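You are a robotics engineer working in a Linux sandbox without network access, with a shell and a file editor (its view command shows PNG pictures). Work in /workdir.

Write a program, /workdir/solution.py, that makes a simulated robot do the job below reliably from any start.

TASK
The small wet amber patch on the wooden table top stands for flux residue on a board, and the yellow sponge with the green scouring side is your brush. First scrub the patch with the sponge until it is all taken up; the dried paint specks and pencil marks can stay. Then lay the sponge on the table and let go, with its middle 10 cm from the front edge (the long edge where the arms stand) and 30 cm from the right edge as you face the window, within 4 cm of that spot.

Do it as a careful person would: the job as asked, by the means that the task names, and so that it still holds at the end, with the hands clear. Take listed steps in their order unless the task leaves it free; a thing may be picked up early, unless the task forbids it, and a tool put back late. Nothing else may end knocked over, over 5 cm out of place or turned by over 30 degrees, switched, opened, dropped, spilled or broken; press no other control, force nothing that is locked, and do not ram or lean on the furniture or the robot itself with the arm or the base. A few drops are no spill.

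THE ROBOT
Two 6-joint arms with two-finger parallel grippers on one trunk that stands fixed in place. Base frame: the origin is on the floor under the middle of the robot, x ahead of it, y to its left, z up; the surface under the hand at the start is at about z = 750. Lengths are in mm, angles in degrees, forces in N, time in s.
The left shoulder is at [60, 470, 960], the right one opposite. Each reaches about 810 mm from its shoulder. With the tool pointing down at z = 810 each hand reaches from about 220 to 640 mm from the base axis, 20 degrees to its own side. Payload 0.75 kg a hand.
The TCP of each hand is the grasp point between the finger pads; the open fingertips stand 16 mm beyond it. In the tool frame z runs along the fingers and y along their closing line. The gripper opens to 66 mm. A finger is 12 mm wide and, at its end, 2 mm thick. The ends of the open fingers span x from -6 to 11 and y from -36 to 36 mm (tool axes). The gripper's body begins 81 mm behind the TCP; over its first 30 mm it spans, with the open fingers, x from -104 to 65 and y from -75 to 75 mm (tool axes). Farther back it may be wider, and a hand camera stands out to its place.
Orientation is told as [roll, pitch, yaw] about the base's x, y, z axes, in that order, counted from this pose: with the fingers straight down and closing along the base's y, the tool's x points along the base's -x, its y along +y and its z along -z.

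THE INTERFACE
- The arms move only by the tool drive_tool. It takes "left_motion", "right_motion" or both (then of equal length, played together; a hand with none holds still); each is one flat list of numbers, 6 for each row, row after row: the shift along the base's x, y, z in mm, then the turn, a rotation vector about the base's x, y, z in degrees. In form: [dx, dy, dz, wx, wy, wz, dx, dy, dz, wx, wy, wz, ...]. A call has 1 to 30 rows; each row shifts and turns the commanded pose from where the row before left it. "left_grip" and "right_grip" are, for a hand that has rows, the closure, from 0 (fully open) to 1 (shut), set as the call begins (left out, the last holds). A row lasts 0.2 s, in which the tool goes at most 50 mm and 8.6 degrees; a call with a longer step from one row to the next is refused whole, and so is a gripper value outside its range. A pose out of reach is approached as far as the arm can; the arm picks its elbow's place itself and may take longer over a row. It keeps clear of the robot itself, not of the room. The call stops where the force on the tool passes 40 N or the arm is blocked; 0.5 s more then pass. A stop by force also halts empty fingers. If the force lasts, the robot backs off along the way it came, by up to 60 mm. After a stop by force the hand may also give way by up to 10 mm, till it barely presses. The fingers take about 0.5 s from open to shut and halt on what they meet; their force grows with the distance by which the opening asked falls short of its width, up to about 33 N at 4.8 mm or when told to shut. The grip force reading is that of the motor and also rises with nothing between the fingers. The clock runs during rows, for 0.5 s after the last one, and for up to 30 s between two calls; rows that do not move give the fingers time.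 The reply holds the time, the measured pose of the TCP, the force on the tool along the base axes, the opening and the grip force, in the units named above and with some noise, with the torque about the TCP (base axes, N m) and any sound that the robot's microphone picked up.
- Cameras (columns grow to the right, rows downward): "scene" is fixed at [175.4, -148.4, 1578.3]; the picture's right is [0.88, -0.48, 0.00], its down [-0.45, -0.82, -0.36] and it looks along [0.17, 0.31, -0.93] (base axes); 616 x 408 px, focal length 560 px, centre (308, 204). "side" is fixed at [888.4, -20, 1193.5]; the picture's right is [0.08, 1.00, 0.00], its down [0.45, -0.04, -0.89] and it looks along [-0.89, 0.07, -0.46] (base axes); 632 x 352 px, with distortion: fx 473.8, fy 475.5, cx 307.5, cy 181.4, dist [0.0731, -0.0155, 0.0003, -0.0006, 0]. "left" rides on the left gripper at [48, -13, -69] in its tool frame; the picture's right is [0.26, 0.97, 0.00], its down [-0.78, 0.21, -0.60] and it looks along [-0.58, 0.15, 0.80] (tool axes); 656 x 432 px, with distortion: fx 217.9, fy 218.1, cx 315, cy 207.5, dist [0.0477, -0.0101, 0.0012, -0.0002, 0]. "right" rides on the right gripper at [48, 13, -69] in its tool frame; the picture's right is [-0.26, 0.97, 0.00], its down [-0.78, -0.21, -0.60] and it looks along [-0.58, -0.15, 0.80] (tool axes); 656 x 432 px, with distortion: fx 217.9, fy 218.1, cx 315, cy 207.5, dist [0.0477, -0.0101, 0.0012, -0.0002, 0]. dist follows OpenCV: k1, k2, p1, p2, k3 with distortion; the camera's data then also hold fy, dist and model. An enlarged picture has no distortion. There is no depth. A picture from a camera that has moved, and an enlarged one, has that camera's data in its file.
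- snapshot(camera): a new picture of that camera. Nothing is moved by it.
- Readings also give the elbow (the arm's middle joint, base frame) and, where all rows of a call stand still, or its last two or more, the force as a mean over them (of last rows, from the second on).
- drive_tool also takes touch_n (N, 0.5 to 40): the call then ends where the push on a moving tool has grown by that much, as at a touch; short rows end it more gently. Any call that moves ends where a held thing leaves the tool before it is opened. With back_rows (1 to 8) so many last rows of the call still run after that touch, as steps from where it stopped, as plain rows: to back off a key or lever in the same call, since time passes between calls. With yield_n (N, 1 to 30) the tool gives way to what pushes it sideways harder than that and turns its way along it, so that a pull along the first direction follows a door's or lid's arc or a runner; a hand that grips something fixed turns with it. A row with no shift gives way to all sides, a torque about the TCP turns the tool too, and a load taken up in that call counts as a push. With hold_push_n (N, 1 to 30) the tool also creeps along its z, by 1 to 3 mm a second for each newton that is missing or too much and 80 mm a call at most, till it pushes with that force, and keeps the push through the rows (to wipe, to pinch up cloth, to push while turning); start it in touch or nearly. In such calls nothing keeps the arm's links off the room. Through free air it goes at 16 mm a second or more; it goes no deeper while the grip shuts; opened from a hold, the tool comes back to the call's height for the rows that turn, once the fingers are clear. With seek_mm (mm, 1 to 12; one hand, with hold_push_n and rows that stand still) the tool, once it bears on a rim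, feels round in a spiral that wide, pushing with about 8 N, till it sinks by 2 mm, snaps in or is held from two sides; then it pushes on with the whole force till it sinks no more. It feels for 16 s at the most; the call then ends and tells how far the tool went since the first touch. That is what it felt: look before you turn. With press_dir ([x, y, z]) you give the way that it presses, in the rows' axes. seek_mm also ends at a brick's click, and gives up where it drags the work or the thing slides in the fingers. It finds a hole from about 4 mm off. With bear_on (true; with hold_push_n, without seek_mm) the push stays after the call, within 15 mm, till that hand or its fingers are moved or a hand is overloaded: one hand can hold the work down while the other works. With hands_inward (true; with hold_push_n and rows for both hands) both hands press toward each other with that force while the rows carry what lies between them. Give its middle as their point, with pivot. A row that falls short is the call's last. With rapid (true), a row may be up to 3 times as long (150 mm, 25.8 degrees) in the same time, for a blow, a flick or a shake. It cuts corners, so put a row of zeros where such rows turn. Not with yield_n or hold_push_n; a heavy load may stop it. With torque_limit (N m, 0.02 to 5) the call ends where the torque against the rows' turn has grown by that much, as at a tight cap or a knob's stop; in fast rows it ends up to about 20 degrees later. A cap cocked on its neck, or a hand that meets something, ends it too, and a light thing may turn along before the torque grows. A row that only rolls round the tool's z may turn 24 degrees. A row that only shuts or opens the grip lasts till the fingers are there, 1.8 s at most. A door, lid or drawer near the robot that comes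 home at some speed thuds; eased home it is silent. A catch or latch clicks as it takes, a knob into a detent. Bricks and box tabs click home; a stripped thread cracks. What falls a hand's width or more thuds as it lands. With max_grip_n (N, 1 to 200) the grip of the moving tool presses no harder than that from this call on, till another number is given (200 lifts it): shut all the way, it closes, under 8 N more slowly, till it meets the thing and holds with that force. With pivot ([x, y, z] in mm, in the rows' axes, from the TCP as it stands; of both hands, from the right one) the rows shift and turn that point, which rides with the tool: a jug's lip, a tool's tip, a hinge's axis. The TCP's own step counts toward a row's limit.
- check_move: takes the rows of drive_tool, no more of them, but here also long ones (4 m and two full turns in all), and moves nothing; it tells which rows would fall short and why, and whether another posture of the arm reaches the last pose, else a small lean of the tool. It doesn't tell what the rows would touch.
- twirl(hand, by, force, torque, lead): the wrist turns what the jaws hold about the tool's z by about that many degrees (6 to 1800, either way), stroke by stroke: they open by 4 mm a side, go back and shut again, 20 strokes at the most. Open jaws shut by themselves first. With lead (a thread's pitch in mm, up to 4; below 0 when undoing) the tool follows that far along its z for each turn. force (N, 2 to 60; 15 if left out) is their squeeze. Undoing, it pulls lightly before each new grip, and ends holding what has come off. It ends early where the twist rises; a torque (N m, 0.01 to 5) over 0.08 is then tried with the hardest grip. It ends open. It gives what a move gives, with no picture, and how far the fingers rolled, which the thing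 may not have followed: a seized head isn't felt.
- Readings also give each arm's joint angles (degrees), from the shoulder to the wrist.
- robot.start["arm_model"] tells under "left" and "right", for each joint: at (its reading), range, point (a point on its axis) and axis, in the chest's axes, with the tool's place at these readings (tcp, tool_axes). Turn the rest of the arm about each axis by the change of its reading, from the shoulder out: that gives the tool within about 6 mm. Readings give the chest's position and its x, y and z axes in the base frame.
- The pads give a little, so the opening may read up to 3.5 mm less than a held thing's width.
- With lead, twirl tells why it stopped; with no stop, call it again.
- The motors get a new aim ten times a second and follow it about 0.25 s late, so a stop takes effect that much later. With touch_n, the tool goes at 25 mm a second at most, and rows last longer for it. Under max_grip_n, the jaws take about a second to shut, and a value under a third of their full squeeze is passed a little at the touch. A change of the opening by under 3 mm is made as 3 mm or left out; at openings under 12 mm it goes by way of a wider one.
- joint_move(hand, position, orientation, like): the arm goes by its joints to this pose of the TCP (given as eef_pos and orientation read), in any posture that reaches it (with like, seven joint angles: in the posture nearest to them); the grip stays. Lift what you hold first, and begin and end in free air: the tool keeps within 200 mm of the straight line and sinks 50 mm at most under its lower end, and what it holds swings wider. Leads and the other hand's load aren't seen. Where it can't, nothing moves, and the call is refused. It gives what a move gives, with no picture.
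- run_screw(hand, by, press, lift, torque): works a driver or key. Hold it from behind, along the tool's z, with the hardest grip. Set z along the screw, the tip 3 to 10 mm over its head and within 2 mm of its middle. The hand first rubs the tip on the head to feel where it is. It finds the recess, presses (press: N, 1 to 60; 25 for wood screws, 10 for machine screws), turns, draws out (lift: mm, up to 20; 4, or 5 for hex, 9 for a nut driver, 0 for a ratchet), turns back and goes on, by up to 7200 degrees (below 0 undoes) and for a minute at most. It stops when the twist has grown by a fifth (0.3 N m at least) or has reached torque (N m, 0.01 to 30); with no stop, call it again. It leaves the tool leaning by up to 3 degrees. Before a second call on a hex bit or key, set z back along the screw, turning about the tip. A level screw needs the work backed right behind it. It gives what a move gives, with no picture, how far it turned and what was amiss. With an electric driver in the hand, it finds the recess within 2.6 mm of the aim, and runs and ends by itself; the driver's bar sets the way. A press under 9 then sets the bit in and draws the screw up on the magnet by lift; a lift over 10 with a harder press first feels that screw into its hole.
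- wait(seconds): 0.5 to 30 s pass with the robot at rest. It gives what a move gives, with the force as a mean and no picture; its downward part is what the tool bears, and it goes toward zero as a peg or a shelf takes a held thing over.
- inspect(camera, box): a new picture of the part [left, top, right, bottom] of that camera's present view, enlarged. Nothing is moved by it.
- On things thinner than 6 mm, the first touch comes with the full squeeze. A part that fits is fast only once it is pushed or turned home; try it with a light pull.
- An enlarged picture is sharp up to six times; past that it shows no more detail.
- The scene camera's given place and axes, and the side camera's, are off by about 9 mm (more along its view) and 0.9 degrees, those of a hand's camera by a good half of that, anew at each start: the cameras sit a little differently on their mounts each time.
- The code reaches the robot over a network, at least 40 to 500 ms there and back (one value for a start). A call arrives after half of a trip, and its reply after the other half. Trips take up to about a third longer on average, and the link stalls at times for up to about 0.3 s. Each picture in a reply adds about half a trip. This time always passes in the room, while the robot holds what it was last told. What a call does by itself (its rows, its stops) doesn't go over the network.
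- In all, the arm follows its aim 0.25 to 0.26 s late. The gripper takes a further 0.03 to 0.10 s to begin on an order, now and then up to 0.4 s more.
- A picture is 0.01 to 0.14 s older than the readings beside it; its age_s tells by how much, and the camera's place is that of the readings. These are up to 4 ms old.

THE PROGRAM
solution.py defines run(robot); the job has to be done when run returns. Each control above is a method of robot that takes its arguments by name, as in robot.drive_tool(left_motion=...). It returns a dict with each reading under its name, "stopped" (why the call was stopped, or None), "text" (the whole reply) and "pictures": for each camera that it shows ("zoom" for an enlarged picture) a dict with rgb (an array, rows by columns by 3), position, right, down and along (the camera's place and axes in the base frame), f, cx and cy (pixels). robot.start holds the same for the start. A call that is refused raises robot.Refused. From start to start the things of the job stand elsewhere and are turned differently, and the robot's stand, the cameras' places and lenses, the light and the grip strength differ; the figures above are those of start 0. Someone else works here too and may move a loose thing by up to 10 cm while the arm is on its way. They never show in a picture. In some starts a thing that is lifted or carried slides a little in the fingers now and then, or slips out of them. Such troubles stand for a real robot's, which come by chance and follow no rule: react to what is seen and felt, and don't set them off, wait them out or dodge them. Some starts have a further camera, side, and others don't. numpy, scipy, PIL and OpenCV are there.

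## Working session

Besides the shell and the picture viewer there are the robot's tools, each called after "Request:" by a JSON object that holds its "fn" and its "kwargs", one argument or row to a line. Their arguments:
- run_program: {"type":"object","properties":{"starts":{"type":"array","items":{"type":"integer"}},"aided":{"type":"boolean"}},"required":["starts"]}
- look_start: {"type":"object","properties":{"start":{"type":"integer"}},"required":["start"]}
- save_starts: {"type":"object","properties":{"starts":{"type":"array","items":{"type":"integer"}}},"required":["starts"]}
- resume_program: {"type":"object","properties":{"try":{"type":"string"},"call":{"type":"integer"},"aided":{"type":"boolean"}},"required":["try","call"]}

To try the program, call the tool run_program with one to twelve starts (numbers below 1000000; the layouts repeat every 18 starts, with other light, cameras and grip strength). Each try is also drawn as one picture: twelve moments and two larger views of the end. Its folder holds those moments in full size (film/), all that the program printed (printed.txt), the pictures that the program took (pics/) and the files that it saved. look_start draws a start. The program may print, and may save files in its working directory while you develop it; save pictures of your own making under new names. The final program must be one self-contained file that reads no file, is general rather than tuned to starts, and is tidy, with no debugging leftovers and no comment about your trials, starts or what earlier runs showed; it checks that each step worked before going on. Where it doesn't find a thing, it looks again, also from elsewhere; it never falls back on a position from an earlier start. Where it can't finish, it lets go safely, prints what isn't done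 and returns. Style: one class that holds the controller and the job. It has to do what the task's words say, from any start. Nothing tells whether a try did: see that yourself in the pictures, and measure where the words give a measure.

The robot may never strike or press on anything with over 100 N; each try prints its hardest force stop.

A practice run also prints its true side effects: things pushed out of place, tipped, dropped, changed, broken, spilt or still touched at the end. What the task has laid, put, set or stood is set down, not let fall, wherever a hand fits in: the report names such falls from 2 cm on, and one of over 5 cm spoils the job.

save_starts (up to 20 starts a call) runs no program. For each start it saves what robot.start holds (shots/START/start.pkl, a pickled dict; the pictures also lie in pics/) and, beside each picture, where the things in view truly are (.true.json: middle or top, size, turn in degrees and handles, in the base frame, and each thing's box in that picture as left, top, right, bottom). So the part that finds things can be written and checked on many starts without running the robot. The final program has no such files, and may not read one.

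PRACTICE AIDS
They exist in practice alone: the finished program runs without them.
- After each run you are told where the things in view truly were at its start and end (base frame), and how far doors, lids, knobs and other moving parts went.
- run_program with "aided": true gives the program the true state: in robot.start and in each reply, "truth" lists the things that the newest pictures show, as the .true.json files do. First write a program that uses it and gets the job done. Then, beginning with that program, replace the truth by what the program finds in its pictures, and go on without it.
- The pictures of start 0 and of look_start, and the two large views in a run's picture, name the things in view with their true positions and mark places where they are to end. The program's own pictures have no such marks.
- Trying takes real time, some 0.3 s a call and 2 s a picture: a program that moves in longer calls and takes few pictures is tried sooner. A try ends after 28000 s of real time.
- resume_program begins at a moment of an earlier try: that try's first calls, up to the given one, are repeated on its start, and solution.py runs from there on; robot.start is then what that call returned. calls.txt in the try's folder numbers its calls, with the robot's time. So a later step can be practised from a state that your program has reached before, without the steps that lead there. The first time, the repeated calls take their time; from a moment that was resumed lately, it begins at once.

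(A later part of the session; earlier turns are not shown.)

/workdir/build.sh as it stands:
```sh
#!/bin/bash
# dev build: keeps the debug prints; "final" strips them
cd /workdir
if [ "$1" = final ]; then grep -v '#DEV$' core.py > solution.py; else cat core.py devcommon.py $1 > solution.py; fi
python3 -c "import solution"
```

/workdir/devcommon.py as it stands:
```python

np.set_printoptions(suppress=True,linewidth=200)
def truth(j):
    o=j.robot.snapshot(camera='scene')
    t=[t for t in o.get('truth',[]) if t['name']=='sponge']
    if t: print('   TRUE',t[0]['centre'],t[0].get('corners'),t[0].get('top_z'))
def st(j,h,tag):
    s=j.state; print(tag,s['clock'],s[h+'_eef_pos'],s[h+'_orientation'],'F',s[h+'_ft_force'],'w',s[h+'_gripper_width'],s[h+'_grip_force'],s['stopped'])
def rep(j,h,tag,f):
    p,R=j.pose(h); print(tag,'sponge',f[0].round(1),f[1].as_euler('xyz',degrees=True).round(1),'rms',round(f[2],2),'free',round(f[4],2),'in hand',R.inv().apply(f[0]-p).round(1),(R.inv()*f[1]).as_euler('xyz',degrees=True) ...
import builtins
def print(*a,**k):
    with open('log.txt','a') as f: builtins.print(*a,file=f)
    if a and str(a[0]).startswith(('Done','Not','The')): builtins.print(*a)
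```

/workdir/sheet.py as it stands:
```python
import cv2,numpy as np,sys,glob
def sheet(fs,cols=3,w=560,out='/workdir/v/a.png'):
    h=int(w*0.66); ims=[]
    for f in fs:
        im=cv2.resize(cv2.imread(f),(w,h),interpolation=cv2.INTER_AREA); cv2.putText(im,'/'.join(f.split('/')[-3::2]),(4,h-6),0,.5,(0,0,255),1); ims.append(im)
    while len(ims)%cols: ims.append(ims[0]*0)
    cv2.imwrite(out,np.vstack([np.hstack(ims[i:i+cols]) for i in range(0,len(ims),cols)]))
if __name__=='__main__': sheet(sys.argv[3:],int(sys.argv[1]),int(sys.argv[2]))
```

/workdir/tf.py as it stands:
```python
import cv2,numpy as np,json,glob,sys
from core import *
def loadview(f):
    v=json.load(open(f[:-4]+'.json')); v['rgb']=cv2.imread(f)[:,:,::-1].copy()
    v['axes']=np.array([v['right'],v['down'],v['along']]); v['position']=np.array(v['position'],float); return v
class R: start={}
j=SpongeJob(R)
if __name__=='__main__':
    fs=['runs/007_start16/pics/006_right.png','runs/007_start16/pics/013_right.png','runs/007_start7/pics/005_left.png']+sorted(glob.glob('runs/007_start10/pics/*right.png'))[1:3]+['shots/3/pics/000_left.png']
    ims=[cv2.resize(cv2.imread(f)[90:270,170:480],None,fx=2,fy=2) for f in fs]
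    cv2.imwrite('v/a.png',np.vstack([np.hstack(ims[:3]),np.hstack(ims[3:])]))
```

```bash
cd /workdir && ./build.sh && grep -n "" runs/012_start7/calls.txt | sed -n 1,140p | cut -c1-150 | awk '$0 ~ /6[0-9]\.|7[0-9]\./' | head -30; cat ty.py
```

```text
49:49 60.3 s drive_tool
50:50 61.5 s drive_tool
51:51 61.5 s snapshot
52:52 64.1 s drive_tool
53:53 64.2 s snapshot
54:54 65.8 s drive_tool
55:55 67.0 s drive_tool
56:56 68.4 s drive_tool
57:57 69.6 s drive_tool
58:58 69.6 s snapshot
59:59 71.1 s drive_tool
60:60 71.1 s snapshot
61:61 74.2 s drive_tool
62:62 74.2 s snapshot
63:63 74.4 s snapshot
64:64 77.4 s drive_tool
65:65 77.5 s snapshot
66:66 78.9 s drive_tool
139:139 162.9 s drive_tool
140:140 162.9 s snapshot
from tf import *
import glob
for f in ['runs/012_start7/pics/%s.png'%n for n in ('069_left','071_left','073_scene','074_side','076_left','080_left')]+sorted(glob.glob('runs/012_start7/pics/*_right.png'))[1:4]:
    print(f[-14:],j.sight_standing(loadview(f)))
fs=glob.glob('shots/1??/pics/*.png')+glob.glob('runs/021_start2*/pics/*.png'); bad=[f for f in fs if j.sight_standing(loadview(f))]
print(len(fs),len(bad),bad[:12])
```

```bash
cd /workdir && sed -n 55,85p runs/012_start7/calls.txt; ls runs/012_start7/pics | grep png | sed -n 20,60p | tr '\n' ' '; python3 sheet.py 3 500 runs/012_start7/pics/069_left.png runs/012_start7/pics/071_left.png runs/012_start7/pics/073_scene.png runs/012_start7/pics/074_side.png runs/012_start7/pics/076_left.png runs/012_start7/pics/080_left.png; cat tf.py
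```

```text
55 67.0 s drive_tool
56 68.4 s drive_tool
57 69.6 s drive_tool
58 69.6 s snapshot
59 71.1 s drive_tool
60 71.1 s snapshot
61 74.2 s drive_tool
62 74.2 s snapshot
63 74.4 s snapshot
64 77.4 s drive_tool
65 77.5 s snapshot
66 78.9 s drive_tool
67 80.1 s drive_tool
68 80.2 s snapshot
69 83.0 s drive_tool
70 83.0 s snapshot
71 83.2 s snapshot
72 86.2 s drive_tool
73 86.3 s snapshot
74 87.7 s drive_tool
75 87.8 s snapshot
76 90.6 s drive_tool
77 90.7 s snapshot
78 90.8 s snapshot
79 93.9 s drive_tool
80 93.9 s snapshot
81 95.3 s drive_tool
82 96.5 s drive_tool
83 96.6 s snapshot
84 99.4 s drive_tool
85 99.5 s snapshot
073_scene.png 074_side.png 076_left.png 080_left.png 082_scene.png 083_side.png 085_left.png 087_left.png 090_scene.png 091_side.png 093_left.png 097_left.png 099_scene.png 100_side.png 102_left.png 106_left.png 108_scene.png 109_side.png 112_left.png 116_left.png 118_scene.png 119_side.png 121_left.png 124_left.png 127_scene.png 128_side.png 130_left.png 133_left.png 136_scene.png 137_side.png 139_left.png 142_left.png 145_scene.png 146_side.png 149_right.png 152_scene.png 153_side.png 155_right.png 158_right.png 161_scene.png 162_side.png import cv2,numpy as np,json,glob,sys
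from core import *
def loadview(f):
    v=json.load(open(f[:-4]+'.json')); v['rgb']=cv2.imread(f)[:,:,::-1].copy()
    v['axes']=np.array([v['right'],v['down'],v['along']]); v['position']=np.array(v['position'],float); return v
class R: start={}
j=SpongeJob(R)
if __name__=='__main__':
    fs=['runs/007_start16/pics/006_right.png','runs/007_start16/pics/013_right.png','runs/007_start7/pics/005_left.png']+sorted(glob.glob('runs/007_start10/pics/*right.png'))[1:3]+['shots/3/pics/000_left.png']
    ims=[cv2.resize(cv2.imread(f)[90:270,170:480],None,fx=2,fy=2) for f in fs]
    cv2.imwrite('v/a.png',np.vstack([np.hstack(ims[:3]),np.hstack(ims[3:])]))
```

View /workdir/v/a.png

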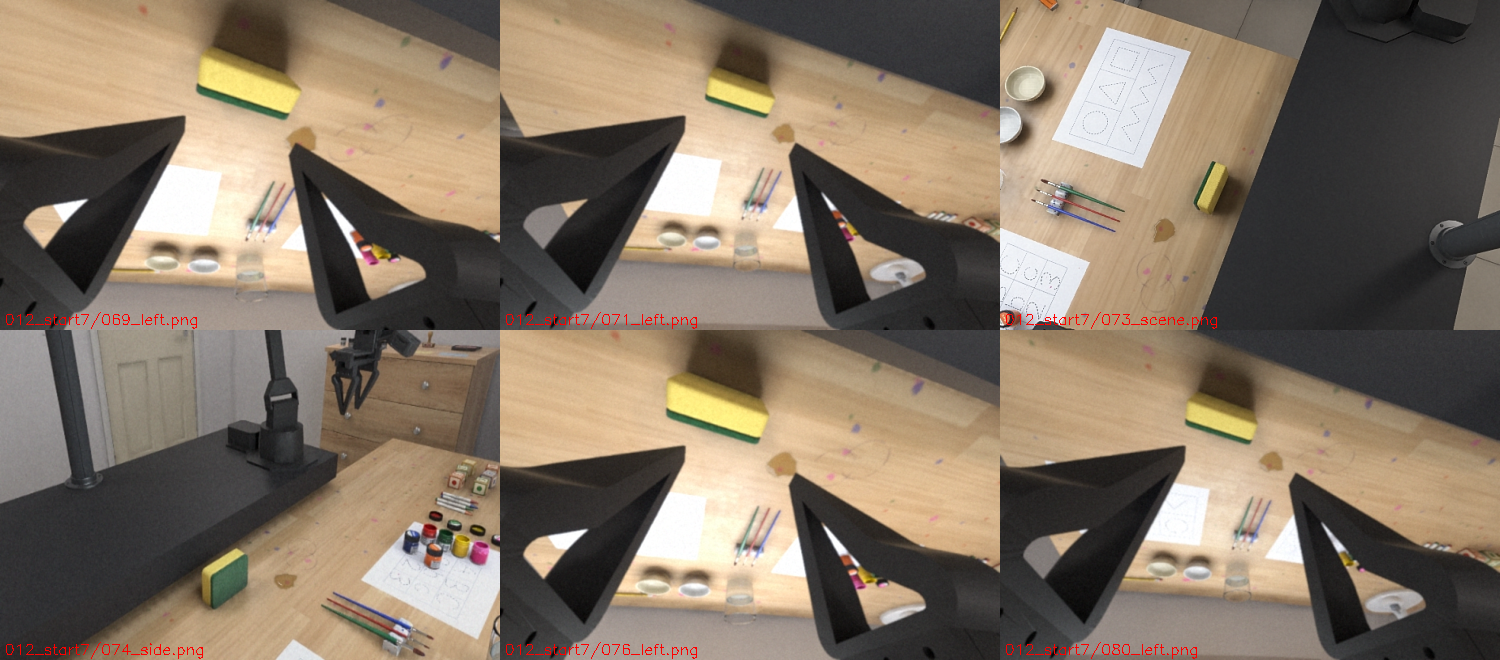

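Request:
{"fn": "resume_program", "kwargs": {
  "try": "012_start7",
  "call": 61
}}

```text
start 7: the program ran to its end; ended at 609 s after 471 calls; force stops 0; side effects: none; picture: runs/022_start7/film.png
truly, at the start (base frame, mm): sponge middle [230.0, 21.0, 766.0]; painting table top [550.0, 400.0, 750.0], turned -90.0 degrees; jar cap middle [469.0, 424.0, 783.0], turned -55.0 degrees; jar cap middle [522.0, 406.0, 783.0], turned 148.0 degrees; paint jar middle [469.0, 424.0, 768.0], turned -55.0 degrees; paint jar middle [522.0, 406.0, 768.0], turned 148.0 degrees; shape worksheet middle [525.0, -100.0, 750.0], its own corners [[415.0, 45.0, 750.0], [425.0, -252.0, 750.0], [635.0, -245.0, 750.0], [625.0, 52.0, 750.0]], 100% lying open; paint jar middle [487.0, 484.0, 768.0], turned -90.0 degrees; letter worksheet middle [537.0, 409.0, 750.0], its own corners [[432.0, 557.0, 750.0], [432.0, 260.0, 750.0], [642.0, 260.0, 750.0], [642.0, 557.0, 750.0]], 100% lying open; paint jar middle [520.0, 485.0, 768.0], turned -90.0 degrees; paint jar middle [553.0, 486.0, 768.0], turned -90.0 degrees; thick brush middle [501.0, 143.0, 761.0], turned 0.0 degrees; round brush middle [501.0, 187.0, 760.0], turned 0.0 degrees; fine brush middle [501.0, 165.0, 759.0], turned 0.0 degrees; paint jar middle [589.0, 487.0, 768.0], turned -90.0 degrees; brush rest middle [545.0, 165.0, 758.0], turned -90.0 degrees
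truly, at the end (base frame, mm): 
The sponge stands on its side; laying it flat.
The sponge clings to the fingers; setting it down again.
The sponge lies 100 mm from the front edge and 307 mm from the right edge.
Not done: scrubbing the patch away (the sponge could not be taken)
```

Request:
{"fn": "run_program", "kwargs": {
  "starts": [14,15,34,17]
}}

```text
start 14: the program ran to its end; ended at 546 s after 323 calls; force stops 3, the hardest at 45 N; side effects: none; picture: runs/023_start14/film.png
truly, at the start (base frame, mm): sponge middle [404.0, -118.0, 766.0]; painting table top [600.0, 350.0, 750.0], turned -90.0 degrees; fine brush middle [551.0, 115.0, 759.0], turned 0.0 degrees; round brush middle [551.0, 137.0, 760.0], turned 0.0 degrees; shape worksheet middle [575.0, -150.0, 750.0], its own corners [[465.0, -5.0, 750.0], [475.0, -302.0, 750.0], [685.0, -295.0, 750.0], [675.0, 2.0, 750.0]], 100% lying open; thick brush middle [551.0, 93.0, 761.0], turned 0.0 degrees; brush rest middle [595.0, 115.0, 758.0], turned -90.0 degrees; jar cap middle [519.0, 374.0, 783.0], turned -55.0 degrees; paint jar middle [519.0, 374.0, 768.0], turned -55.0 degrees; jar cap middle [572.0, 356.0, 783.0], turned 148.0 degrees; paint jar middle [572.0, 356.0, 768.0], turned 148.0 degrees; letter worksheet middle [587.0, 359.0, 750.0], its own corners [[482.0, 507.0, 750.0], [482.0, 210.0, 750.0], [692.0, 210.0, 750.0], [692.0, 507.0, 750.0]], 100% lying open; paint jar middle [537.0, 434.0, 768.0], turned -90.0 degrees; paint jar middle [570.0, 435.0, 768.0], turned -90.0 degrees; rinsing glass middle [750.0, 135.0, 796.0], turned -90.0 degrees; paint jar middle [603.0, 436.0, 768.0], turned -90.0 degrees
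truly, at the end (base frame, mm): 
The sponge clings to the fingers; setting it down again.
The sponge clings to the fingers; setting it down again.
The sponge lies 99 mm from the front edge and 305 mm from the right edge.
Done: the patch is gone and the sponge is on its spot.

start 15: the program ran to its end; ended at 339 s after 185 calls; force stops 0; side effects: none; picture: runs/023_start15/film.png
truly, at the start (base frame, mm): sponge middle [318.0, -38.0, 766.0]; painting table top [600.0, 350.0, 750.0], turned -90.0 degrees; jar cap middle [519.0, 374.0, 783.0], turned -55.0 degrees; jar cap middle [572.0, 356.0, 783.0], turned 147.0 degrees; paint jar middle [519.0, 374.0, 768.0], turned -55.0 degrees; round brush middle [552.0, 137.0, 760.0], turned 0.0 degrees; fine brush middle [552.0, 115.0, 759.0], turned 0.0 degrees; paint jar middle [572.0, 356.0, 768.0], turned 147.0 degrees; thick brush middle [551.0, 93.0, 761.0], turned 0.0 degrees; brush rest middle [595.0, 115.0, 758.0], turned -90.0 degrees; letter worksheet middle [587.0, 359.0, 750.0], its own corners [[482.0, 507.0, 750.0], [482.0, 210.0, 750.0], [692.0, 210.0, 750.0], [692.0, 507.0, 750.0]], 100% lying open; paint jar middle [537.0, 434.0, 768.0], turned -90.0 degrees; paint jar middle [571.0, 435.0, 768.0], turned -90.0 degrees; paint jar middle [604.0, 435.0, 768.0], turned -90.0 degrees; paint jar middle [639.0, 436.0, 768.0], turned -90.0 degrees; shape worksheet middle [575.0, -150.0, 750.0], its own corners [[465.0, -5.0, 750.0], [475.0, -302.0, 750.0], [685.0, -295.0, 750.0], [675.0, 2.0, 750.0]], 100% lying open
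truly, at the end (base frame, mm): sponge middle [298.0, -57.0, 766.0]; painting table top [600.0, 350.0, 750.0], turned -90.0 degrees; jar cap middle [519.0, 374.0, 783.0], turned -55.0 degrees; paint jar middle [519.0, 374.0, 768.0], turned -55.0 degrees; paint jar middle [537.0, 434.0, 768.0], turned -90.0 degrees; jar cap middle [572.0, 356.0, 783.0], turned 147.0 degrees; paint jar middle [571.0, 435.0, 768.0], turned -90.0 degrees; paint jar middle [572.0, 356.0, 768.0], turned 147.0 degrees; letter worksheet middle [587.0, 359.0, 750.0], its own corners [[482.0, 507.0, 750.0], [482.0, 210.0, 750.0], [692.0, 210.0, 750.0], [692.0, 507.0, 750.0]], 100% lying open; paint jar middle [604.0, 435.0, 768.0], turned -90.0 degrees; paint jar middle [639.0, 436.0, 768.0], turned -90.0 degrees
The sponge clings to the fingers; setting it down again.
The sponge lies 105 mm from the front edge and 313 mm from the right edge.
Done: the patch is gone and the sponge is on its spot.

start 34: the program ran to its end; ended at 275 s after 168 calls; force stops 0; side effects: none; picture: runs/023_start34/film.png
truly, at the start (base frame, mm): sponge middle [336.0, -112.0, 766.0]; shape worksheet middle [525.0, -100.0, 750.0], its own corners [[415.0, 45.0, 750.0], [425.0, -252.0, 750.0], [635.0, -245.0, 750.0], [625.0, 52.0, 750.0]], 100% lying open; round brush middle [502.0, 187.0, 760.0], turned 0.0 degrees; fine brush middle [502.0, 165.0, 759.0], turned 0.0 degrees; thick brush middle [502.0, 143.0, 761.0], turned 0.0 degrees; brush rest middle [545.0, 165.0, 758.0], turned -90.0 degrees; jar cap middle [469.0, 424.0, 783.0], turned -55.0 degrees; jar cap middle [522.0, 406.0, 783.0], turned 147.0 degrees; paint jar middle [469.0, 424.0, 768.0], turned -55.0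 degrees; letter worksheet middle [537.0, 409.0, 750.0], its own corners [[432.0, 557.0, 750.0], [432.0, 260.0, 750.0], [642.0, 260.0, 750.0], [642.0, 557.0, 750.0]], 100% lying open; paint jar middle [487.0, 484.0, 768.0], turned -90.0 degrees; rinsing glass middle [700.0, 185.0, 796.0], turned -90.0 degrees; paint jar middle [554.0, 486.0, 768.0], turned -90.0 degrees
truly, at the end (base frame, mm): sponge middle [250.0, -16.0, 766.0]; jar cap middle [469.0, 424.0, 783.0], turned -55.0 degrees; paint jar middle [469.0, 424.0, 768.0], turned -55.0 degrees; jar cap middle [522.0, 406.0, 783.0], turned 147.0 degrees; paint jar middle [522.0, 406.0, 768.0], turned 147.0 degrees; letter worksheet middle [537.0, 409.0, 750.0], its own corners [[432.0, 557.0, 750.0], [432.0, 260.0, 750.0], [642.0, 260.0, 750.0], [642.0, 557.0, 750.0]], 100% lying open; round brush middle [502.0, 187.0, 760.0], turned 0.0 degrees; fine brush middle [502.0, 165.0, 759.0], turned 0.0 degrees; thick brush middle [502.0, 143.0, 761.0], turned 0.0 degrees; brush rest middle [545.0, 165.0, 758.0], turned -90.0 degrees
The sponge lies 99 mm from the front edge and 308 mm from the right edge.
Done: the patch is gone and the sponge is on its spot.

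start 17: the program ran to its end; ended at 260 s after 159 calls; force stops 0; side effects: none; picture: runs/023_start17/film.png
truly, at the start (base frame, mm): sponge middle [351.0, -185.0, 766.0]; painting table top [600.0, 350.0, 750.0], turned -90.0 degrees; shape worksheet middle [575.0, -150.0, 750.0], its own corners [[465.0, -5.0, 750.0], [475.0, -302.0, 750.0], [685.0, -295.0, 750.0], [675.0, 2.0, 750.0]], 100% lying open; fine brush middle [552.0, 115.0, 759.0], turned 0.0 degrees; round brush middle [552.0, 137.0, 760.0], turned 0.0 degrees; thick brush middle [551.0, 93.0, 761.0], turned 0.0 degrees; brush rest middle [595.0, 115.0, 758.0], turned -90.0 degrees; jar cap middle [519.0, 374.0, 783.0], turned -55.0 degrees; jar cap middle [572.0, 356.0, 783.0], turned 147.0 degrees; paint jar middle [572.0, 356.0, 768.0], turned 147.0 degrees; letter worksheet middle [587.0, 359.0, 750.0], its own corners [[482.0, 507.0, 750.0], [482.0, 210.0, 750.0], [692.0, 210.0, 750.0], [692.0, 507.0, 750.0]], 100% lying open
truly, at the end (base frame, mm): sponge middle [291.0, -66.0, 766.0]; painting table top [600.0, 350.0, 750.0], turned -90.0 degrees; jar cap middle [519.0, 374.0, 783.0], turned -55.0 degrees; paint jar middle [519.0, 374.0, 768.0], turned -55.0 degrees; jar cap middle [572.0, 356.0, 783.0], turned 147.0 degrees; paint jar middle [572.0, 356.0, 768.0], turned 147.0 degrees; letter worksheet middle [587.0, 359.0, 750.0], its own corners [[482.0, 507.0, 750.0], [482.0, 210.0, 750.0], [692.0, 210.0, 750.0], [692.0, 507.0, 750.0]], 100% lying open; round brush middle [552.0, 137.0, 760.0], turned 0.0 degrees
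The sponge lies 101 mm from the front edge and 302 mm from the right edge.
Done: the patch is gone and the sponge is on its spot.
```

```bash
cd /workdir && python3 brief.py runs/022_start7/log.txt runs/023_start14/log.txt runs/023_start15/log.txt runs/023_start34/log.txt runs/023_start17/log.txt; python3 verify.py runs/023_start*
```

```text
##### runs/022_start7/log.txt

PICK left [247 31 766] left 97.7 no sighting 
The sponge stands on its side; laying it flat. 
PICK left [201 31 766] SLIDE left [203 33 762] on851/27 dr847/27 
PICK left [223 33 762] SLIDE left [203 33 763] on839/27 dr838/27 
PICK left [223 33 763] SLIDE left [203 33 764] on834/27 dr832/27 
PICK left [223 33 764] SLIDE left [203 33 764] on835/27 dr833/27 
PICK left [223 33 764] SLIDE left [203 33 764] on839/27 dr836/27 
PICK left [223 33 764] SLIDE left [203 33 764] on839/27 dr837/27 
PICK left [223 33 764] SLIDE left [203 33 764] on840/27 dr837/27 
PICK left [223 33 764] SLIDE left [203 33 763] on833/27 dr832/27 
PICK left [223 33 763] SLIDE left [203 33 764] on833/27 dr831/27 
PICK left [223 33 764] SLIDE left [203 33 764] on832/27 dr832/27 
PICK left [223 33 764] SLIDE left [203 33 764] on840/27 dr838/27 
PICK left [223 33 764] SLIDE left [203 33 764] on839/27 dr838/27 
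PICK left [223 33 764] SLIDE left [203 33 764] on834/27 dr832/27 
PICK left [223 33 764] SLIDE left [203 33 764] on832/27 dr832/27 
PICK left [223 33 764] SLIDE left [203 33 764] on828/27 dr828/27 
PICK left [223 33 764] SLIDE left [203 33 763] on833/27 dr830/27 
PICK left [223 33 763] SLIDE left [203 33 764] on835/27 dr834/27 
PICK left [223 33 764] SLIDE left [203 33 764] on839/27 dr836/27 
PICK left [223 33 764] SLIDE left [203 33 764] on830/27 dr828/27 edge 1 60 None None SURVEY [214 43.1 760.9] [ 68.2 362.4] 
PICK right [214 43 761] SLIDE right [216 42 760] on794/26 dr793/26 
PICK right [236 42 760] SLIDE right [239 38 761] on790/26 dr789/26 
PICK right [259 38 761] d-16/-16/9 <-5 0 -15|-1 -0|0.3> <-6 -0 -12|-0 -0|0.3> gr774/46 LAY right [246 -19] 0 0 do772/45 
The sponge clings to the fingers; setting it down again. gr771/47 LAY right [246 -19] 0 0 do770/46 SURVEY [254.1 -12.1 761.3] [100.1 307.3]  
Not done: scrubbing the patch away (the sponge could not be taken) 
##### runs/023_start14/log.txt

PICK right [ 428 -127 766] d12/12/11 <-2 -1 -13|1 -1|0.6> gr778/46 LAY right [310 10] 0 0 do774/43 
PICK left [308 9 766] 
PICK left [311 33 762] d12/11/10 <-8 1 -4|1 1|0.4> gr773/47 sc780/47 sc773/47 sc772/47 sc771/47 sc770/48 sc770/46 sc769/38 sc770/34 ST769/36 !stopped in row 9 (left hand): the force on the tool passed its limit a sc769/36 !stopped in row 9 (left hand): the force on the tool passed its limit a sc782/36 sc774/36 sc771/36 sc769/36 sc769/36 sc769/36 sc769/36 sc769/35 sc769/33 sc770/33 LAY left [310 -10] 0 0 do770/34 <-6 -4 -35|-10 -0|0.3> 
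The sponge clings to the fingers; setting it down again. gr772/48 sc779/48 sc773/48 sc770/46 sc769/46 sc769/43 sc769/40 sc769/38 sc769/36 sc769/33 ST768/36 !stopped in row 10 (left hand): the force on the tool passed its limit  sc768/36 !stopped in row 10 (left hand): the force on the tool passed its limit  sc780/36 sc773/36 sc770/36 sc769/36 sc769/36 sc769/36 sc769/36 sc769/34 sc769/33 ST769/33 !stopped in row 8 (left hand): the force on the tool passed its limit a sc769/33 !stopped in row 8 (left hand): the force on the tool passed its limit a LAY left [310 -10] 0 0 do770/34 <-3 -1 -38|-1 1|0.2> 
PICK left [306 -11 771] d10/13/12 <-1 0 -18|1 0|0.4> <-3 0 -16|1 0|0.4> <-4 0 -15|0 1|0.4> <-4 -0 -11|0 1|0.3> gr780/47 sc795/44 sc789/44 sc783/44 sc783/44 sc782/44 sc782/44 res 0.0036 amber 0 film 0 maxyellow 0.013 LAY left [310 -10] 0 0 do783/44 SURVEY [302.1 -19.4 765.5] [110.5 351.5] 
PICK right [302 -19 765] d12/12/11 <-1 -0 -12|0 0|0.4> gr778/46 LAY right [292 -71] 0 0 do774/43 <8 -0 -35|1 15|0.5> 
The sponge clings to the fingers; setting it down again. gr774/48 LAY right [292 -71] 0 0 do772/45 SURVEY [290.5 -68.4 765.2] [ 98.9 305.5]  Done 
##### runs/023_start15/log.txt

PICK right [304 -51 766] d13/12/11 <1 1 -12|-1 1|0.3> gr779/46 LAY right [310 10] 0 0 do776/43 
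PICK left [310 11 769] d9/10/10 <1 -0 -14|-0 -0|0.3> gr780/44 sc788/42 sc782/42 sc779/42 sc777/43 sc776/43 sc776/43 sc774/43 sc775/43 res 0.0039 amber 0 film 0 maxyellow 0.021 LAY left [310 -10] 0 0 do776/43 SURVEY [311.7 -5.8 769 ] [120.5 364.8] 
PICK right [312 -6 769] d13/13/12 <-0 -1 -14|0 -1|0.3> gr783/44 LAY right [291 -71] 0 0 do778/41 
The sponge clings to the fingers; setting it down again. gr779/46 LAY right [291 -71] 0 0 do775/43 SURVEY [295.5 -56.3 768.1] [104.6 313.3]  Done 
##### runs/023_start34/log.txt

PICK right [ 347 -102 766] d12/12/11 <2 0 -13|-2 -1|0.6> gr778/38 LAY right [310 10] 0 0 do773/36 
PICK left [311 12 765] d11/12/11 <-1 1 -12|-0 0|0.3> gr778/38 sc784/35 sc780/35 sc777/35 sc774/36 sc774/36 sc773/36 sc773/36 sc772/36 res 0.0027 amber 0 film 0 maxyellow 0.012 LAY left [310 -10] 0 0 do774/36 SURVEY [310 -13 764.9] [160 305.8] 
PICK right [310 -13 765] d12/12/11 <-0 -0 -12|0 1|0.4> gr777/38 LAY right [250 -19] 0 0 do774/36 SURVEY [250.1 -17.9 764.3] [ 99.1 308.1]  Done 
##### runs/023_start17/log.txt

PICK right [ 358 -166 766] d12/12/11 <1 0 -13|0 1|0.3> gr779/45 LAY right [310 10] 0 0 do774/43 
PICK left [312 12 765] d13/13/10 <-2 0 -11|0 1|0.4> gr776/47 sc781/44 sc777/44 sc775/44 sc773/44 sc772/45 sc771/45 sc770/45 sc770/45 sc769/45 res 0.0028 amber 0 film 0 maxyellow 0.014 LAY left [310 -10] 0 0 do771/44 SURVEY [305.3 -15.8 765.2] [113 351.9] 
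PICK right [305 -16 765] d13/13/12 <-2 -0 -13|-0 -1|0.3> gr778/44 LAY right [292 -68] 0 0 do774/42 SURVEY [292.8 -67.4 765.2] [101.1 302 ]  Done 
14 layout 14 goal [290 -70] end [289. -70.] miss 1 first looks off by [2, 0, 1]
15 layout 15 goal [290 -70] end [298. -57.] miss 16 first looks off by [2, 2, 1]
17 layout 17 goal [290 -70] end [292. -68.] miss 3 first looks off by [1, 2, 2]
34 layout 16 goal [240 -20] end [251. -18.] miss 11 first looks off by [2, 1, 2]
```

View /workdir/runs/022_start7/film.png

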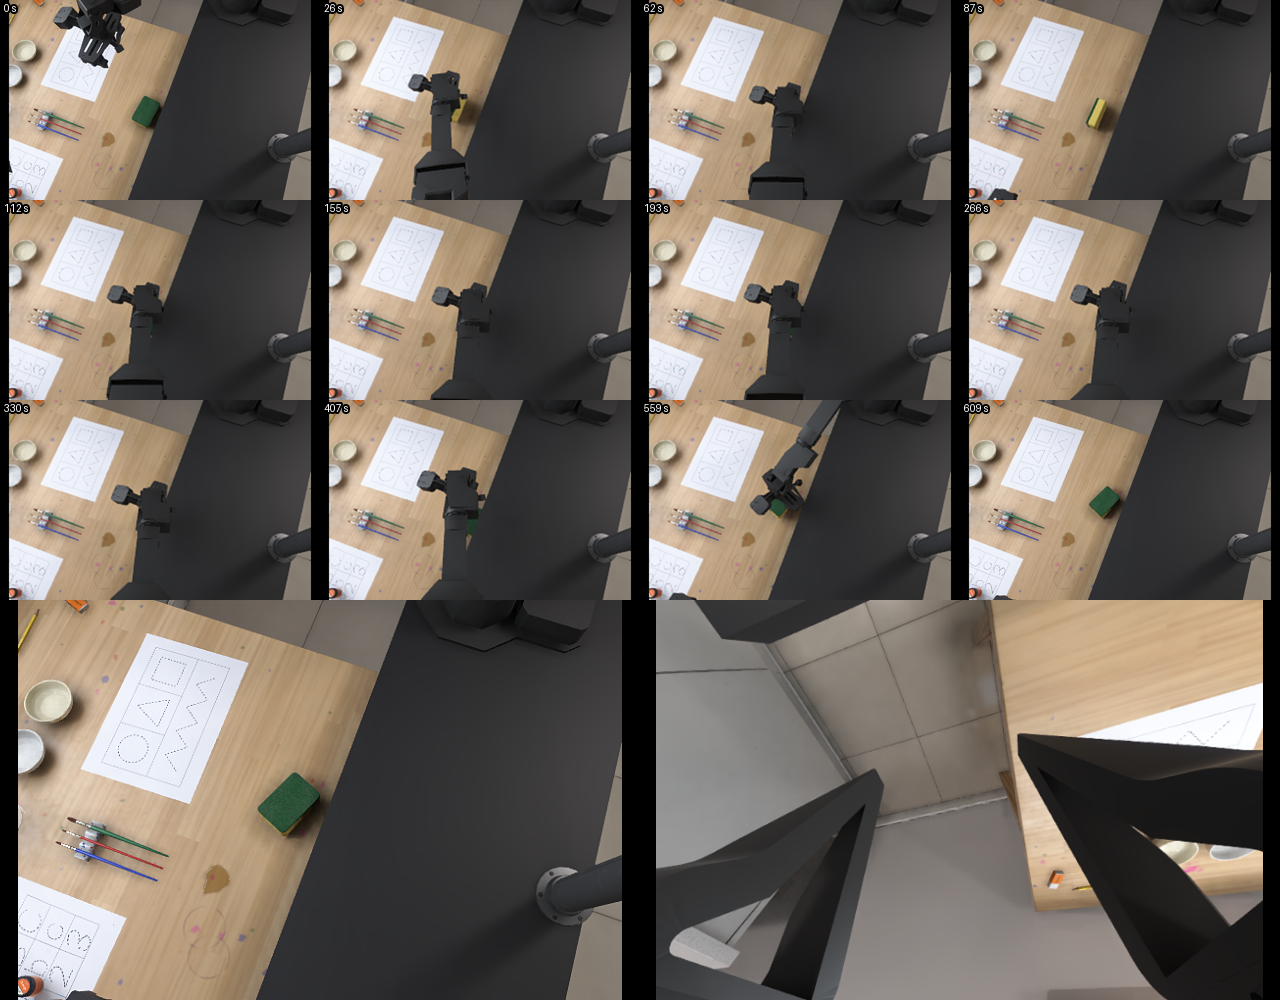

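```bash
cd /workdir && grep -n -A48 "PICK left \[308" runs/023_start14/log.txt | cut -c1-210; echo; grep -h -E "^(scrubbed|gripped)" runs/023_start15/log.txt runs/023_start34/log.txt runs/023_start17/log.txt | cut -c1-140; diff core_v6.py core.py | head -150
```

```text
22:PICK left [308.   9. 766.]
23-   left 75.1 sponge [292.7  26.1 768. ] [ 6.8  2.2 72.6] rms 0.16 in hand [ -16.6   11.9 -129.3] [ 7.3  2.6 72.9]
24-   left 79.8 sponge [302.3  33.  761.3] [ 6.5  1.8 74.1] rms 0.17 in hand [  -3.9   -5.  -111.9] [15.  -0.7  1.5]
25-   left 81.2 sponge [303.3  31.7 762. ] [ 6.   2.  74.1] rms 0.16 in hand [ -11.5    0.  -108.9] [14.7 -0.5 -0. ]
26-   left 84.4 sponge [311.2  33.4 761.9] [ 6.   1.5 74.8] rms 0.25 in hand [ -2.3  -8.6 -58.5] [16.3 -1.7  0.5]
27-PICK left [311.  33. 762.]
28-   left 91.6 sponge [293.9  22.8 771.9] [ 6.   2.5 72.1] rms 0.18 in hand [  -2.3   -8.8 -130. ] [-1.1 -0.2 72.3]
29-   left 96.3 sponge [301.6  33.2 761.2] [ 6.3  1.7 74. ] rms 0.17 in hand [  -0.    -1.9 -113.4] [15.4 -0.8  1.6]
30-   left 97.9 sponge [304.2  32.  762.2] [ 6.3  2.  74.2] rms 0.16 in hand [ -13.7   -2.9 -104.4] [15.  -0.2  0.3]
31-   left 101.2 sponge [311.1  33.4 762. ] [ 6.   1.3 74.8] rms 0.18 in hand [ -2.1  -6.9 -58.6] [16.2 -2.   0.2]
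32-tips [ 8 12] [-7 -5]
33-tips [-2 11] [ 3 -6]
34-tips [-4 10] [ 7 10]
35-   left 110.2 sponge [314.9  22.1 769.9] [ 6.3  2.4 72.3] rms 0.36 in hand [-7.7  0.7 -4. ] [ 0.6  1.2 -2.4]
36-gripped 116.5 [319.1, 27.8, 773.2] [5.7, 1.4, 74.8] F [-6.3, 11.5, 3.8] w 47.2 5.3 None
37-carried 119.3 [319.3, 27.1, 794.5] [6.3, 1.1, 74.8] F [3.8, -7.5, -6.7] w 47.0 5.5 None
38-carried 123.8 [355.5, 116.2, 796.7] [-0.9, 6.5, -0.5] F [13.6, -14.9, -6.4] w 47.0 5.8 None
39-scrubbed 128.3 [354.1, 115.6, 779.6] [-0.7, 6.4, -0.5] F [12.9, -14.9, -6.9] w 47.0 5.5 None
40-scrubbed 131.5 [353.1, 115.8, 773.4] [-0.8, 6.3, -0.5] F [12.3, -14.8, -7.2] w 47.2 5.6 None
41-scrubbed 134.7 [354.1, 112.2, 771.5] [-1.4, 5.9, -0.6] F [12.3, -15.7, -4.1] w 47.2 5.6 None
42-scrubbed 137.9 [354.6, 109.1, 770.8] [-1.9, 5.5, -0.7] F [12.7, -16.6, -0.9] w 47.2 5.6 None
43-scrubbed 141.1 [355.3, 106.8, 770.3] [-2.4, 5.2, -0.8] F [10.7, -18.1, 0.8] w 47.5 6.1 None
44-scrubbed 144.3 [355.3, 103.6, 769.5] [-2.8, 4.7, -0.7] F [10.6, -18.3, 3.3] w 46.2 7.1 None
45-scrubbed 148.0 [356.8, 103.8, 769.4] [-3.4, 4.6, -0.9] F [8.7, -16.9, 4.0] w 37.8 5.8 None
46-scrubbed 151.7 [359.2, 101.6, 769.5] [-3.8, 3.9, -1.0] F [13.5, -19.9, 5.8] w 33.6 6.6 None
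47-STOP 154.0 [359.0, 120.6, 768.9] [-1.7, 5.4, 0.0] F [12.6, -17.3, -0.5] w 36.3 7.6 stopped in row 9 (left hand): the force on the tool passed its limit at 45 N (the readings are from after the stop); the com
48-scrubbed 154.0 [359.0, 120.6, 768.9] [-1.7, 5.4, 0.0] F [12.6, -17.3, -0.5] w 36.3 7.6 stopped in row 9 (left hand): the force on the tool passed its limit at 45 N (the readings are from after the stop); the
49-carried 156.6 [354.9, 115.1, 795.1] [-0.7, 6.1, -0.2] F [-2.0, 2.3, -9.1] w 36.5 8.5 None
50-scrubbed 161.2 [355.9, 110.3, 782.0] [-1.0, 5.6, -0.3] F [13.7, -15.5, -6.4] w 36.5 9.0 None
51-scrubbed 164.4 [356.4, 110.7, 774.0] [-1.0, 5.6, -0.3] F [13.5, -15.3, -7.4] w 36.5 8.3 None
52-scrubbed 167.6 [356.8, 109.3, 770.9] [-1.4, 5.3, -0.4] F [11.3, -16.3, -5.7] w 36.5 8.0 None
53-scrubbed 170.8 [356.7, 106.8, 769.2] [-1.8, 5.0, -0.5] F [12.5, -15.1, -3.0] w 36.5 9.1 None
54-scrubbed 174.0 [356.6, 104.9, 769.1] [-2.1, 4.8, -0.6] F [12.3, -16.8, -2.3] w 36.5 7.7 None
55-scrubbed 177.2 [357.0, 103.6, 769.1] [-2.4, 4.6, -0.6] F [10.1, -17.8, -1.2] w 36.3 7.6 None
56-scrubbed 180.4 [357.9, 100.5, 769.2] [-2.9, 4.4, -0.7] F [12.6, -18.0, -0.1] w 36.1 6.8 None
57-scrubbed 183.6 [358.4, 99.5, 769.2] [-3.1, 3.8, -0.4] F [12.3, -20.6, 3.3] w 34.9 7.2 None
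58-scrubbed 186.8 [359.1, 97.6, 769.3] [-3.5, 3.9, -0.6] F [12.6, -21.0, 2.9] w 32.8 7.2 None
59-scrubbed 190.5 [361.4, 96.1, 769.6] [-4.0, 3.3, -0.8] F [13.2, -20.5, 4.7] w 33.2 6.8 None
60-LAY left [310. -10.] 0 0
61-carried 194.6 [310.7, -10.0, 795.1] [-4.9, 3.3, -62.7] F [-12.9, 24.1, 1.8] w 33.8 9.3 None
62-down 200.4 [310.5, -10.5, 770.0] [-5.1, 3.0, -62.7] F [0.8, 2.1, 9.2] w 33.8 9.2 None
63-slack 210.0 [310.1, -10.0, 771.9] [-5.1, 3.3, -62.8] F [5.7, -10.8, -4.3] w 34.0 9.6 None
64-   left 215.6 sponge [302.8  -6.3 774.9] [-14.7   3.4 -61.3] rms 0.29 in hand [ -5.8  -3.9 -35. ] [-10.   -0.1   1. ]
65-The sponge clings to the fingers; setting it down again.
66-gripped 225.8 [309.8, -9.7, 772.1] [-5.2, 3.1, -63.0] F [-0.8, 2.6, 4.3] w 47.5 5.6 None
67-carried 229.8 [355.1, 114.7, 796.5] [-0.5, 6.0, 0.0] F [12.7, -15.4, -7.9] w 47.5 5.3 None
68-scrubbed 234.4 [355.0, 114.0, 778.8] [-0.4, 6.0, 0.3] F [13.4, -15.8, -7.2] w 47.5 5.4 None
69-scrubbed 237.6 [354.8, 114.1, 772.6] [-0.5, 6.0, 0.3] F [12.8, -15.2, -7.5] w 47.5 6.2 None
70-scrubbed 241.3 [354.7, 112.2, 770.2] [-1.0, 5.6, 0.0] F [12.5, -15.9, -4.9] w 46.2 6.0 None

gripped 45.8 [324.6, -38.1, 778.6] [1.8, -1.1, 86.8] F [0.3, 1.4, 5.1] w 45.5 5.7 None
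gripped 109.3 [314.8, 1.9, 780.5] [-1.4, 1.6, 67.8] F [-1.2, 0.8, 3.8] w 44.0 5.8 None
scrubbed 122.3 [365.1, 98.7, 787.6] [-1.7, -0.6, -0.3] F [12.4, -16.5, -6.9] w 42.5 6.0 None
scrubbed 125.7 [362.3, 96.2, 781.6] [-2.2, -0.9, -0.4] F [10.8, -15.9, -4.9] w 42.5 6.0 None
scrubbed 129.1 [363.5, 95.3, 779.2] [-2.7, -1.1, -0.4] F [11.0, -16.0, -2.5] w 42.5 6.0 None
scrubbed 132.5 [362.8, 93.4, 777.3] [-3.1, -1.4, -0.4] F [10.7, -17.2, -1.0] w 42.8 6.1 None
scrubbed 136.0 [364.2, 91.0, 775.8] [-3.4, -1.6, -0.4] F [10.2, -17.4, 0.2] w 42.8 6.7 None
scrubbed 139.4 [366.3, 90.5, 775.5] [-3.5, -1.6, -0.4] F [11.0, -17.9, 0.4] w 42.8 7.0 None
scrubbed 142.8 [366.0, 87.5, 774.4] [-3.8, -1.9, -0.4] F [10.8, -17.5, 3.5] w 42.8 6.4 None
scrubbed 146.3 [364.8, 89.7, 774.7] [-3.7, -1.8, -0.4] F [10.9, -18.4, 2.2] w 42.8 6.5 None
gripped 242.2 [320.5, -4.0, 782.6] [-0.1, 2.4, -67.0] F [-4.2, -6.4, 4.6] w 43.5 5.3 None
gripped 280.9 [291.1, -70.7, 778.9] [2.1, -1.3, 60.3] F [-1.4, -1.8, 3.4] w 45.5 6.1 None
gripped 40.0 [335.7, -106.5, 777.9] [-0.1, 0.4, 25.0] F [-4.3, -6.8, 4.8] w 38.0 7.2 None
gripped 98.5 [316.4, 9.3, 778.3] [-0.3, -0.7, 61.8] F [-4.4, 6.8, 5.2] w 38.0 7.9 None
scrubbed 110.2 [315.7, 153.9, 783.6] [0.5, -0.7, -0.3] F [9.1, -13.0, -6.2] w 35.1 7.5 None
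scrubbed 113.5 [315.3, 151.7, 779.5] [0.1, -1.0, -0.4] F [8.1, -13.3, -3.0] w 35.4 7.4 None
scrubbed 116.7 [317.0, 148.6, 776.7] [-0.6, -1.4, -0.4] F [8.5, -14.8, -1.2] w 35.4 7.9 None
scrubbed 120.0 [318.2, 146.1, 774.5] [-1.1, -1.8, -0.4] F [8.4, -14.9, 1.8] w 35.7 8.7 None
scrubbed 123.2 [318.7, 145.2, 773.6] [-1.3, -1.9, -0.4] F [8.7, -14.8, 2.5] w 35.7 9.1 None
scrubbed 126.5 [318.5, 144.9, 773.1] [-1.4, -2.1, -0.4] F [8.5, -16.7, 3.5] w 36.0 9.2 None
scrubbed 129.8 [318.5, 144.4, 772.7] [-1.6, -2.2, -0.4] F [7.6, -16.0, 4.3] w 36.0 8.6 None
scrubbed 133.0 [319.3, 142.8, 772.3] [-1.7, -2.2, -0.4] F [8.5, -17.6, 5.1] w 36.0 9.1 None
gripped 222.8 [316.4, -7.3, 777.1] [-0.4, -0.1, -59.6] F [-8.3, -14.8, 5.7] w 38.3 7.3 None
gripped 36.5 [359.2, -185.1, 778.6] [-0.4, -0.8, 86.1] F [-0.9, -1.0, 5.7] w 45.4 5.2 None
gripped 88.9 [322.8, 18.0, 775.9] [2.0, -0.8, 64.0] F [-6.0, 10.5, 3.4] w 47.1 5.7 None
scrubbed 100.7 [363.2, 111.3, 781.0] [1.8, 2.1, -0.1] F [11.8, -14.2, -6.5] w 44.3 5.6 None
scrubbed 103.9 [364.9, 110.8, 776.7] [1.5, 1.8, -0.2] F [12.3, -15.8, -5.0] w 44.5 5.8 None
scrubbed 107.1 [364.9, 105.8, 774.8] [0.9, 1.4, -0.4] F [10.0, -15.9, -2.5] w 44.5 6.0 None
scrubbed 110.3 [364.9, 105.3, 773.1] [0.4, 0.9, -0.4] F [10.7, -17.5, 1.0] w 44.5 6.3 None
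scrubbed 113.5 [365.8, 102.6, 772.0] [0.0, 0.7, -0.5] F [10.4, -17.2, 1.6] w 44.6 6.4 None
scrubbed 116.7 [366.0, 101.4, 770.6] [-0.2, 0.5, -0.4] F [10.4, -17.5, 2.9] w 44.6 6.7 None
scrubbed 119.9 [366.1, 100.3, 770.4] [-0.3, 0.5, -0.5] F [10.8, -17.6, 3.5] w 44.6 6.9 None
scrubbed 123.1 [366.1, 101.3, 769.6] [-0.3, 0.5, -0.5] F [10.7, -18.3, 3.7] w 44.6 6.5 None
scrubbed 126.3 [366.6, 101.4, 769.2] [-0.1, 0.6, -0.5] F [10.8, -18.9, 2.9] w 44.6 6.8 None
gripped 205.6 [312.1, -12.8, 778.1] [0.3, 0.4, -64.5] F [-0.2, -1.8, 5.6] w 43.7 5.5 None
27c27,28
< CARRY, PRESS = 34.0, 8.0                    # TCP over the lying sponge's middle; the foam's give sets the push
---
> CARRY = 34.0                                # of the TCP over the lying sponge's middle
> SQUASH = 6.5                                # of the held sponge on the table: the foam's give sets the push
31,34d31
< class Stuck(Exception):
<     """A step that did not work however often it was tried."""
< 
< 
43a41
>         self.press_z = None         # TCP height at which the held sponge is pressed on the table
345a344,363
>     def sight_standing(self, view):
>         """For a sponge that stands on a long side: its middle and the way from its green face to its yellow one."""
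>         red, green, blue = cv2.split(cv2.GaussianBlur(view["rgb"].astype(np.float32), (0, 0), 0.8) + 4)
>         wood = (red > 1.16 * blue) & (red > green) & (red > 50)
>         if not wood.any():
>             return None
>         yellower, redder = (field - np.median(field[wood]) for field in np.log([green / blue, red / green]))
>         foam = self.outline(((yellower > 0.22) & (redder < -0.015) & (red > 0.95 * green)) - 0.5)
>         if len(foam) < 100:
>             return None
>         top = self.on_level(view, foam, TABLE_Z + WIDTH)[:, :2].astype(np.float32)
>         middle, size, angle = cv2.minAreaRect(top)
>         near = cv2.polylines(np.zeros(red.shape, np.uint8), [foam.astype(np.int32)], True, 1, 9) > 0
>         pad = np.argwhere(near & (green > 1.2 * red))[:, ::-1]
>         if not (70 < max(size) < 130 and 15 < min(size) < 58 and len(pad) > 20 and 130 < middle[0] < 680):
>             return None
>         across = self.turned(angle + 90 * (size[0] > size[1])).apply([1.0, 0.0, 0.0])
>         middle = np.r_[middle, TABLE_Z + HEIGHT / 2]
>         return middle, across * np.sign(across @ (middle - self.on_level(view, pad, TABLE_Z + WIDTH).mean(0)))
> 
348c366
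<             sighting, _ = self.search(self.sight_sponge)
---
>             sighting, _ = self.search(lambda view: self.sight_sponge(view) or self.sight_standing(view))
350c368
<                 raise Stuck("the sponge is nowhere to be seen")
---
>                 raise RuntimeError("the sponge is nowhere to be seen")
385c403
<             raise Stuck("the patch is nowhere to be seen")
---
>             return False
399a418
>         return True
522c541
<         raise Stuck("the sponge could not be taken")
---
>         raise RuntimeError("the sponge could not be taken")
530c549,551
<             sighting = self.sight_sponge(self.look(hand))
---
>             view = self.look(hand)
>             standing = self.sight_standing(view)
>             sighting = standing or self.sight_sponge(view)
531a553,554
>             if standing and self.beyond_reach(hand, self.sponge) < 10.0:
>                 self.tip_flat(hand, *standing)
547a571,582
>     def tip_flat(self, hand, place, way):
>         """Nudge a sponge that has come to stand on its side back onto its yellow face."""
>         print("The sponge stands on its side; laying it flat.")
>         start = np.r_[place[:2], TABLE_Z + WIDTH + 5.0] - 50.0 * way
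>         self.hover(hand, start)
>         self.drive(hand, np.zeros((4, 6)), grip=0.95)
>         if self.edge_on(hand, start, self.level(hand, start)):
>             self.shift(hand, 85.0 * way, pace=6.0)
>             self.sponge = place + 45.0 * way
>         self.rise(hand)
>         self.drive(hand, np.zeros((4, 6)), grip=0.0)
> 
610c645
<         for nudges_left in (2, 1, 0):
---
>         for nudges_left in (3, 2, 1, 0):
622c657
<             self.shift(hand, -5.0 * up)
---
>             self.shift(hand, -3.5 * up)
631a667
>         self.press_z = np.clip(self.pose(hand)[0][2] - SQUASH, self.sponge[2] + 4.5, self.sponge[2] + 8.5)
661,667d696
<     def touch_down(self, hand, spot, yaw=0.0):
<         if not self.carry(hand, spot, yaw):
<             return False
<         down = self.move(hand, np.r_[spot[:2], self.sponge[2] + PRESS], self.level(hand, spot, yaw), 1.5, 6, 6.0)
<         st(self,hand,'down') #DEV
<         return self.holds() and down
< 
669,670c698,699
<         """Rub to and fro over the spot and lift the sponge off; true if every stroke was run."""
<         if not self.touch_down(hand, spot):
---
>         """Rub to and fro over the spot and lift the sponge off; true if enough strokes bore on the table."""
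>         if not (self.carry(hand, spot) and self.shift(hand, [0.0, 0.0, -10.0], pace=6.0)):
673,674c702,705
<         for _ in range(2):
<             done = self.drive(hand, stroke * 2)
---
>         pressed = 0
>         for _ in range(10):
>             sink = np.clip(self.press_z - self.pose(hand)[0][2], -7.0, 7.0)
>             done = self.drive(hand, [[0, 0, sink, 0, 0, 0]] + stroke)
678c709,712
<         return self.carry(hand, self.pose(hand)[0])
---
>             pressed += self.pose(hand)[0][2] < self.press_z + 2.0
>             if pressed == 4:
>                 return self.carry(hand, self.pose(hand)[0])
>         return False
689c723
<             if self.is_clear(hand, np.r_[there, self.sponge[2] + PRESS], self.level(hand, there, yaw)):
---
>             if self.is_clear(hand, np.r_[there, self.press_z], self.level(hand, there, yaw)):
692c726
<         if not self.touch_down(hand, there, yaw):
---
>         if not self.carry(hand, there, yaw):
693a728,729
>         self.move(hand, np.r_[there, self.press_z + 1.0], self.level(hand, there, yaw), within=1.5, tries=7, pace=6.0)
>         st(self,hand,'down') #DEV
694a731,732
>         if not self.holds() or rest[2] > self.press_z + 9.0:
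>             return False
729c767,773
<         self.find_patch()
---
>         if not self.find_patch():
>             print("The patch is not to be seen; looking under the sponge.")
>             self.find_sponge()
>             self.fetch(self.sponge)
>             self.lay(np.array([300.0, self.sponge[1] - 140.0 * np.sign(self.sponge[1] + 60.0)]))
>             if self.holds() or not self.find_patch():
>                 raise RuntimeError("the patch is nowhere to be seen")
731c775
<         for _ in range(8):
---
>         for attempt in range(8):
733,735c777
<             if not self.scrub(hand, self.patch + aside):
<                 continue
<             left = self.look_for_residue(hand)
---
>             left = self.look_for_residue(hand) if self.scrub(hand, self.patch + aside) else None
738a781
>                 print("Some of the patch is left; scrubbing on.")
740c783,785
<         raise Stuck("the patch could not be seen to be all gone")
```

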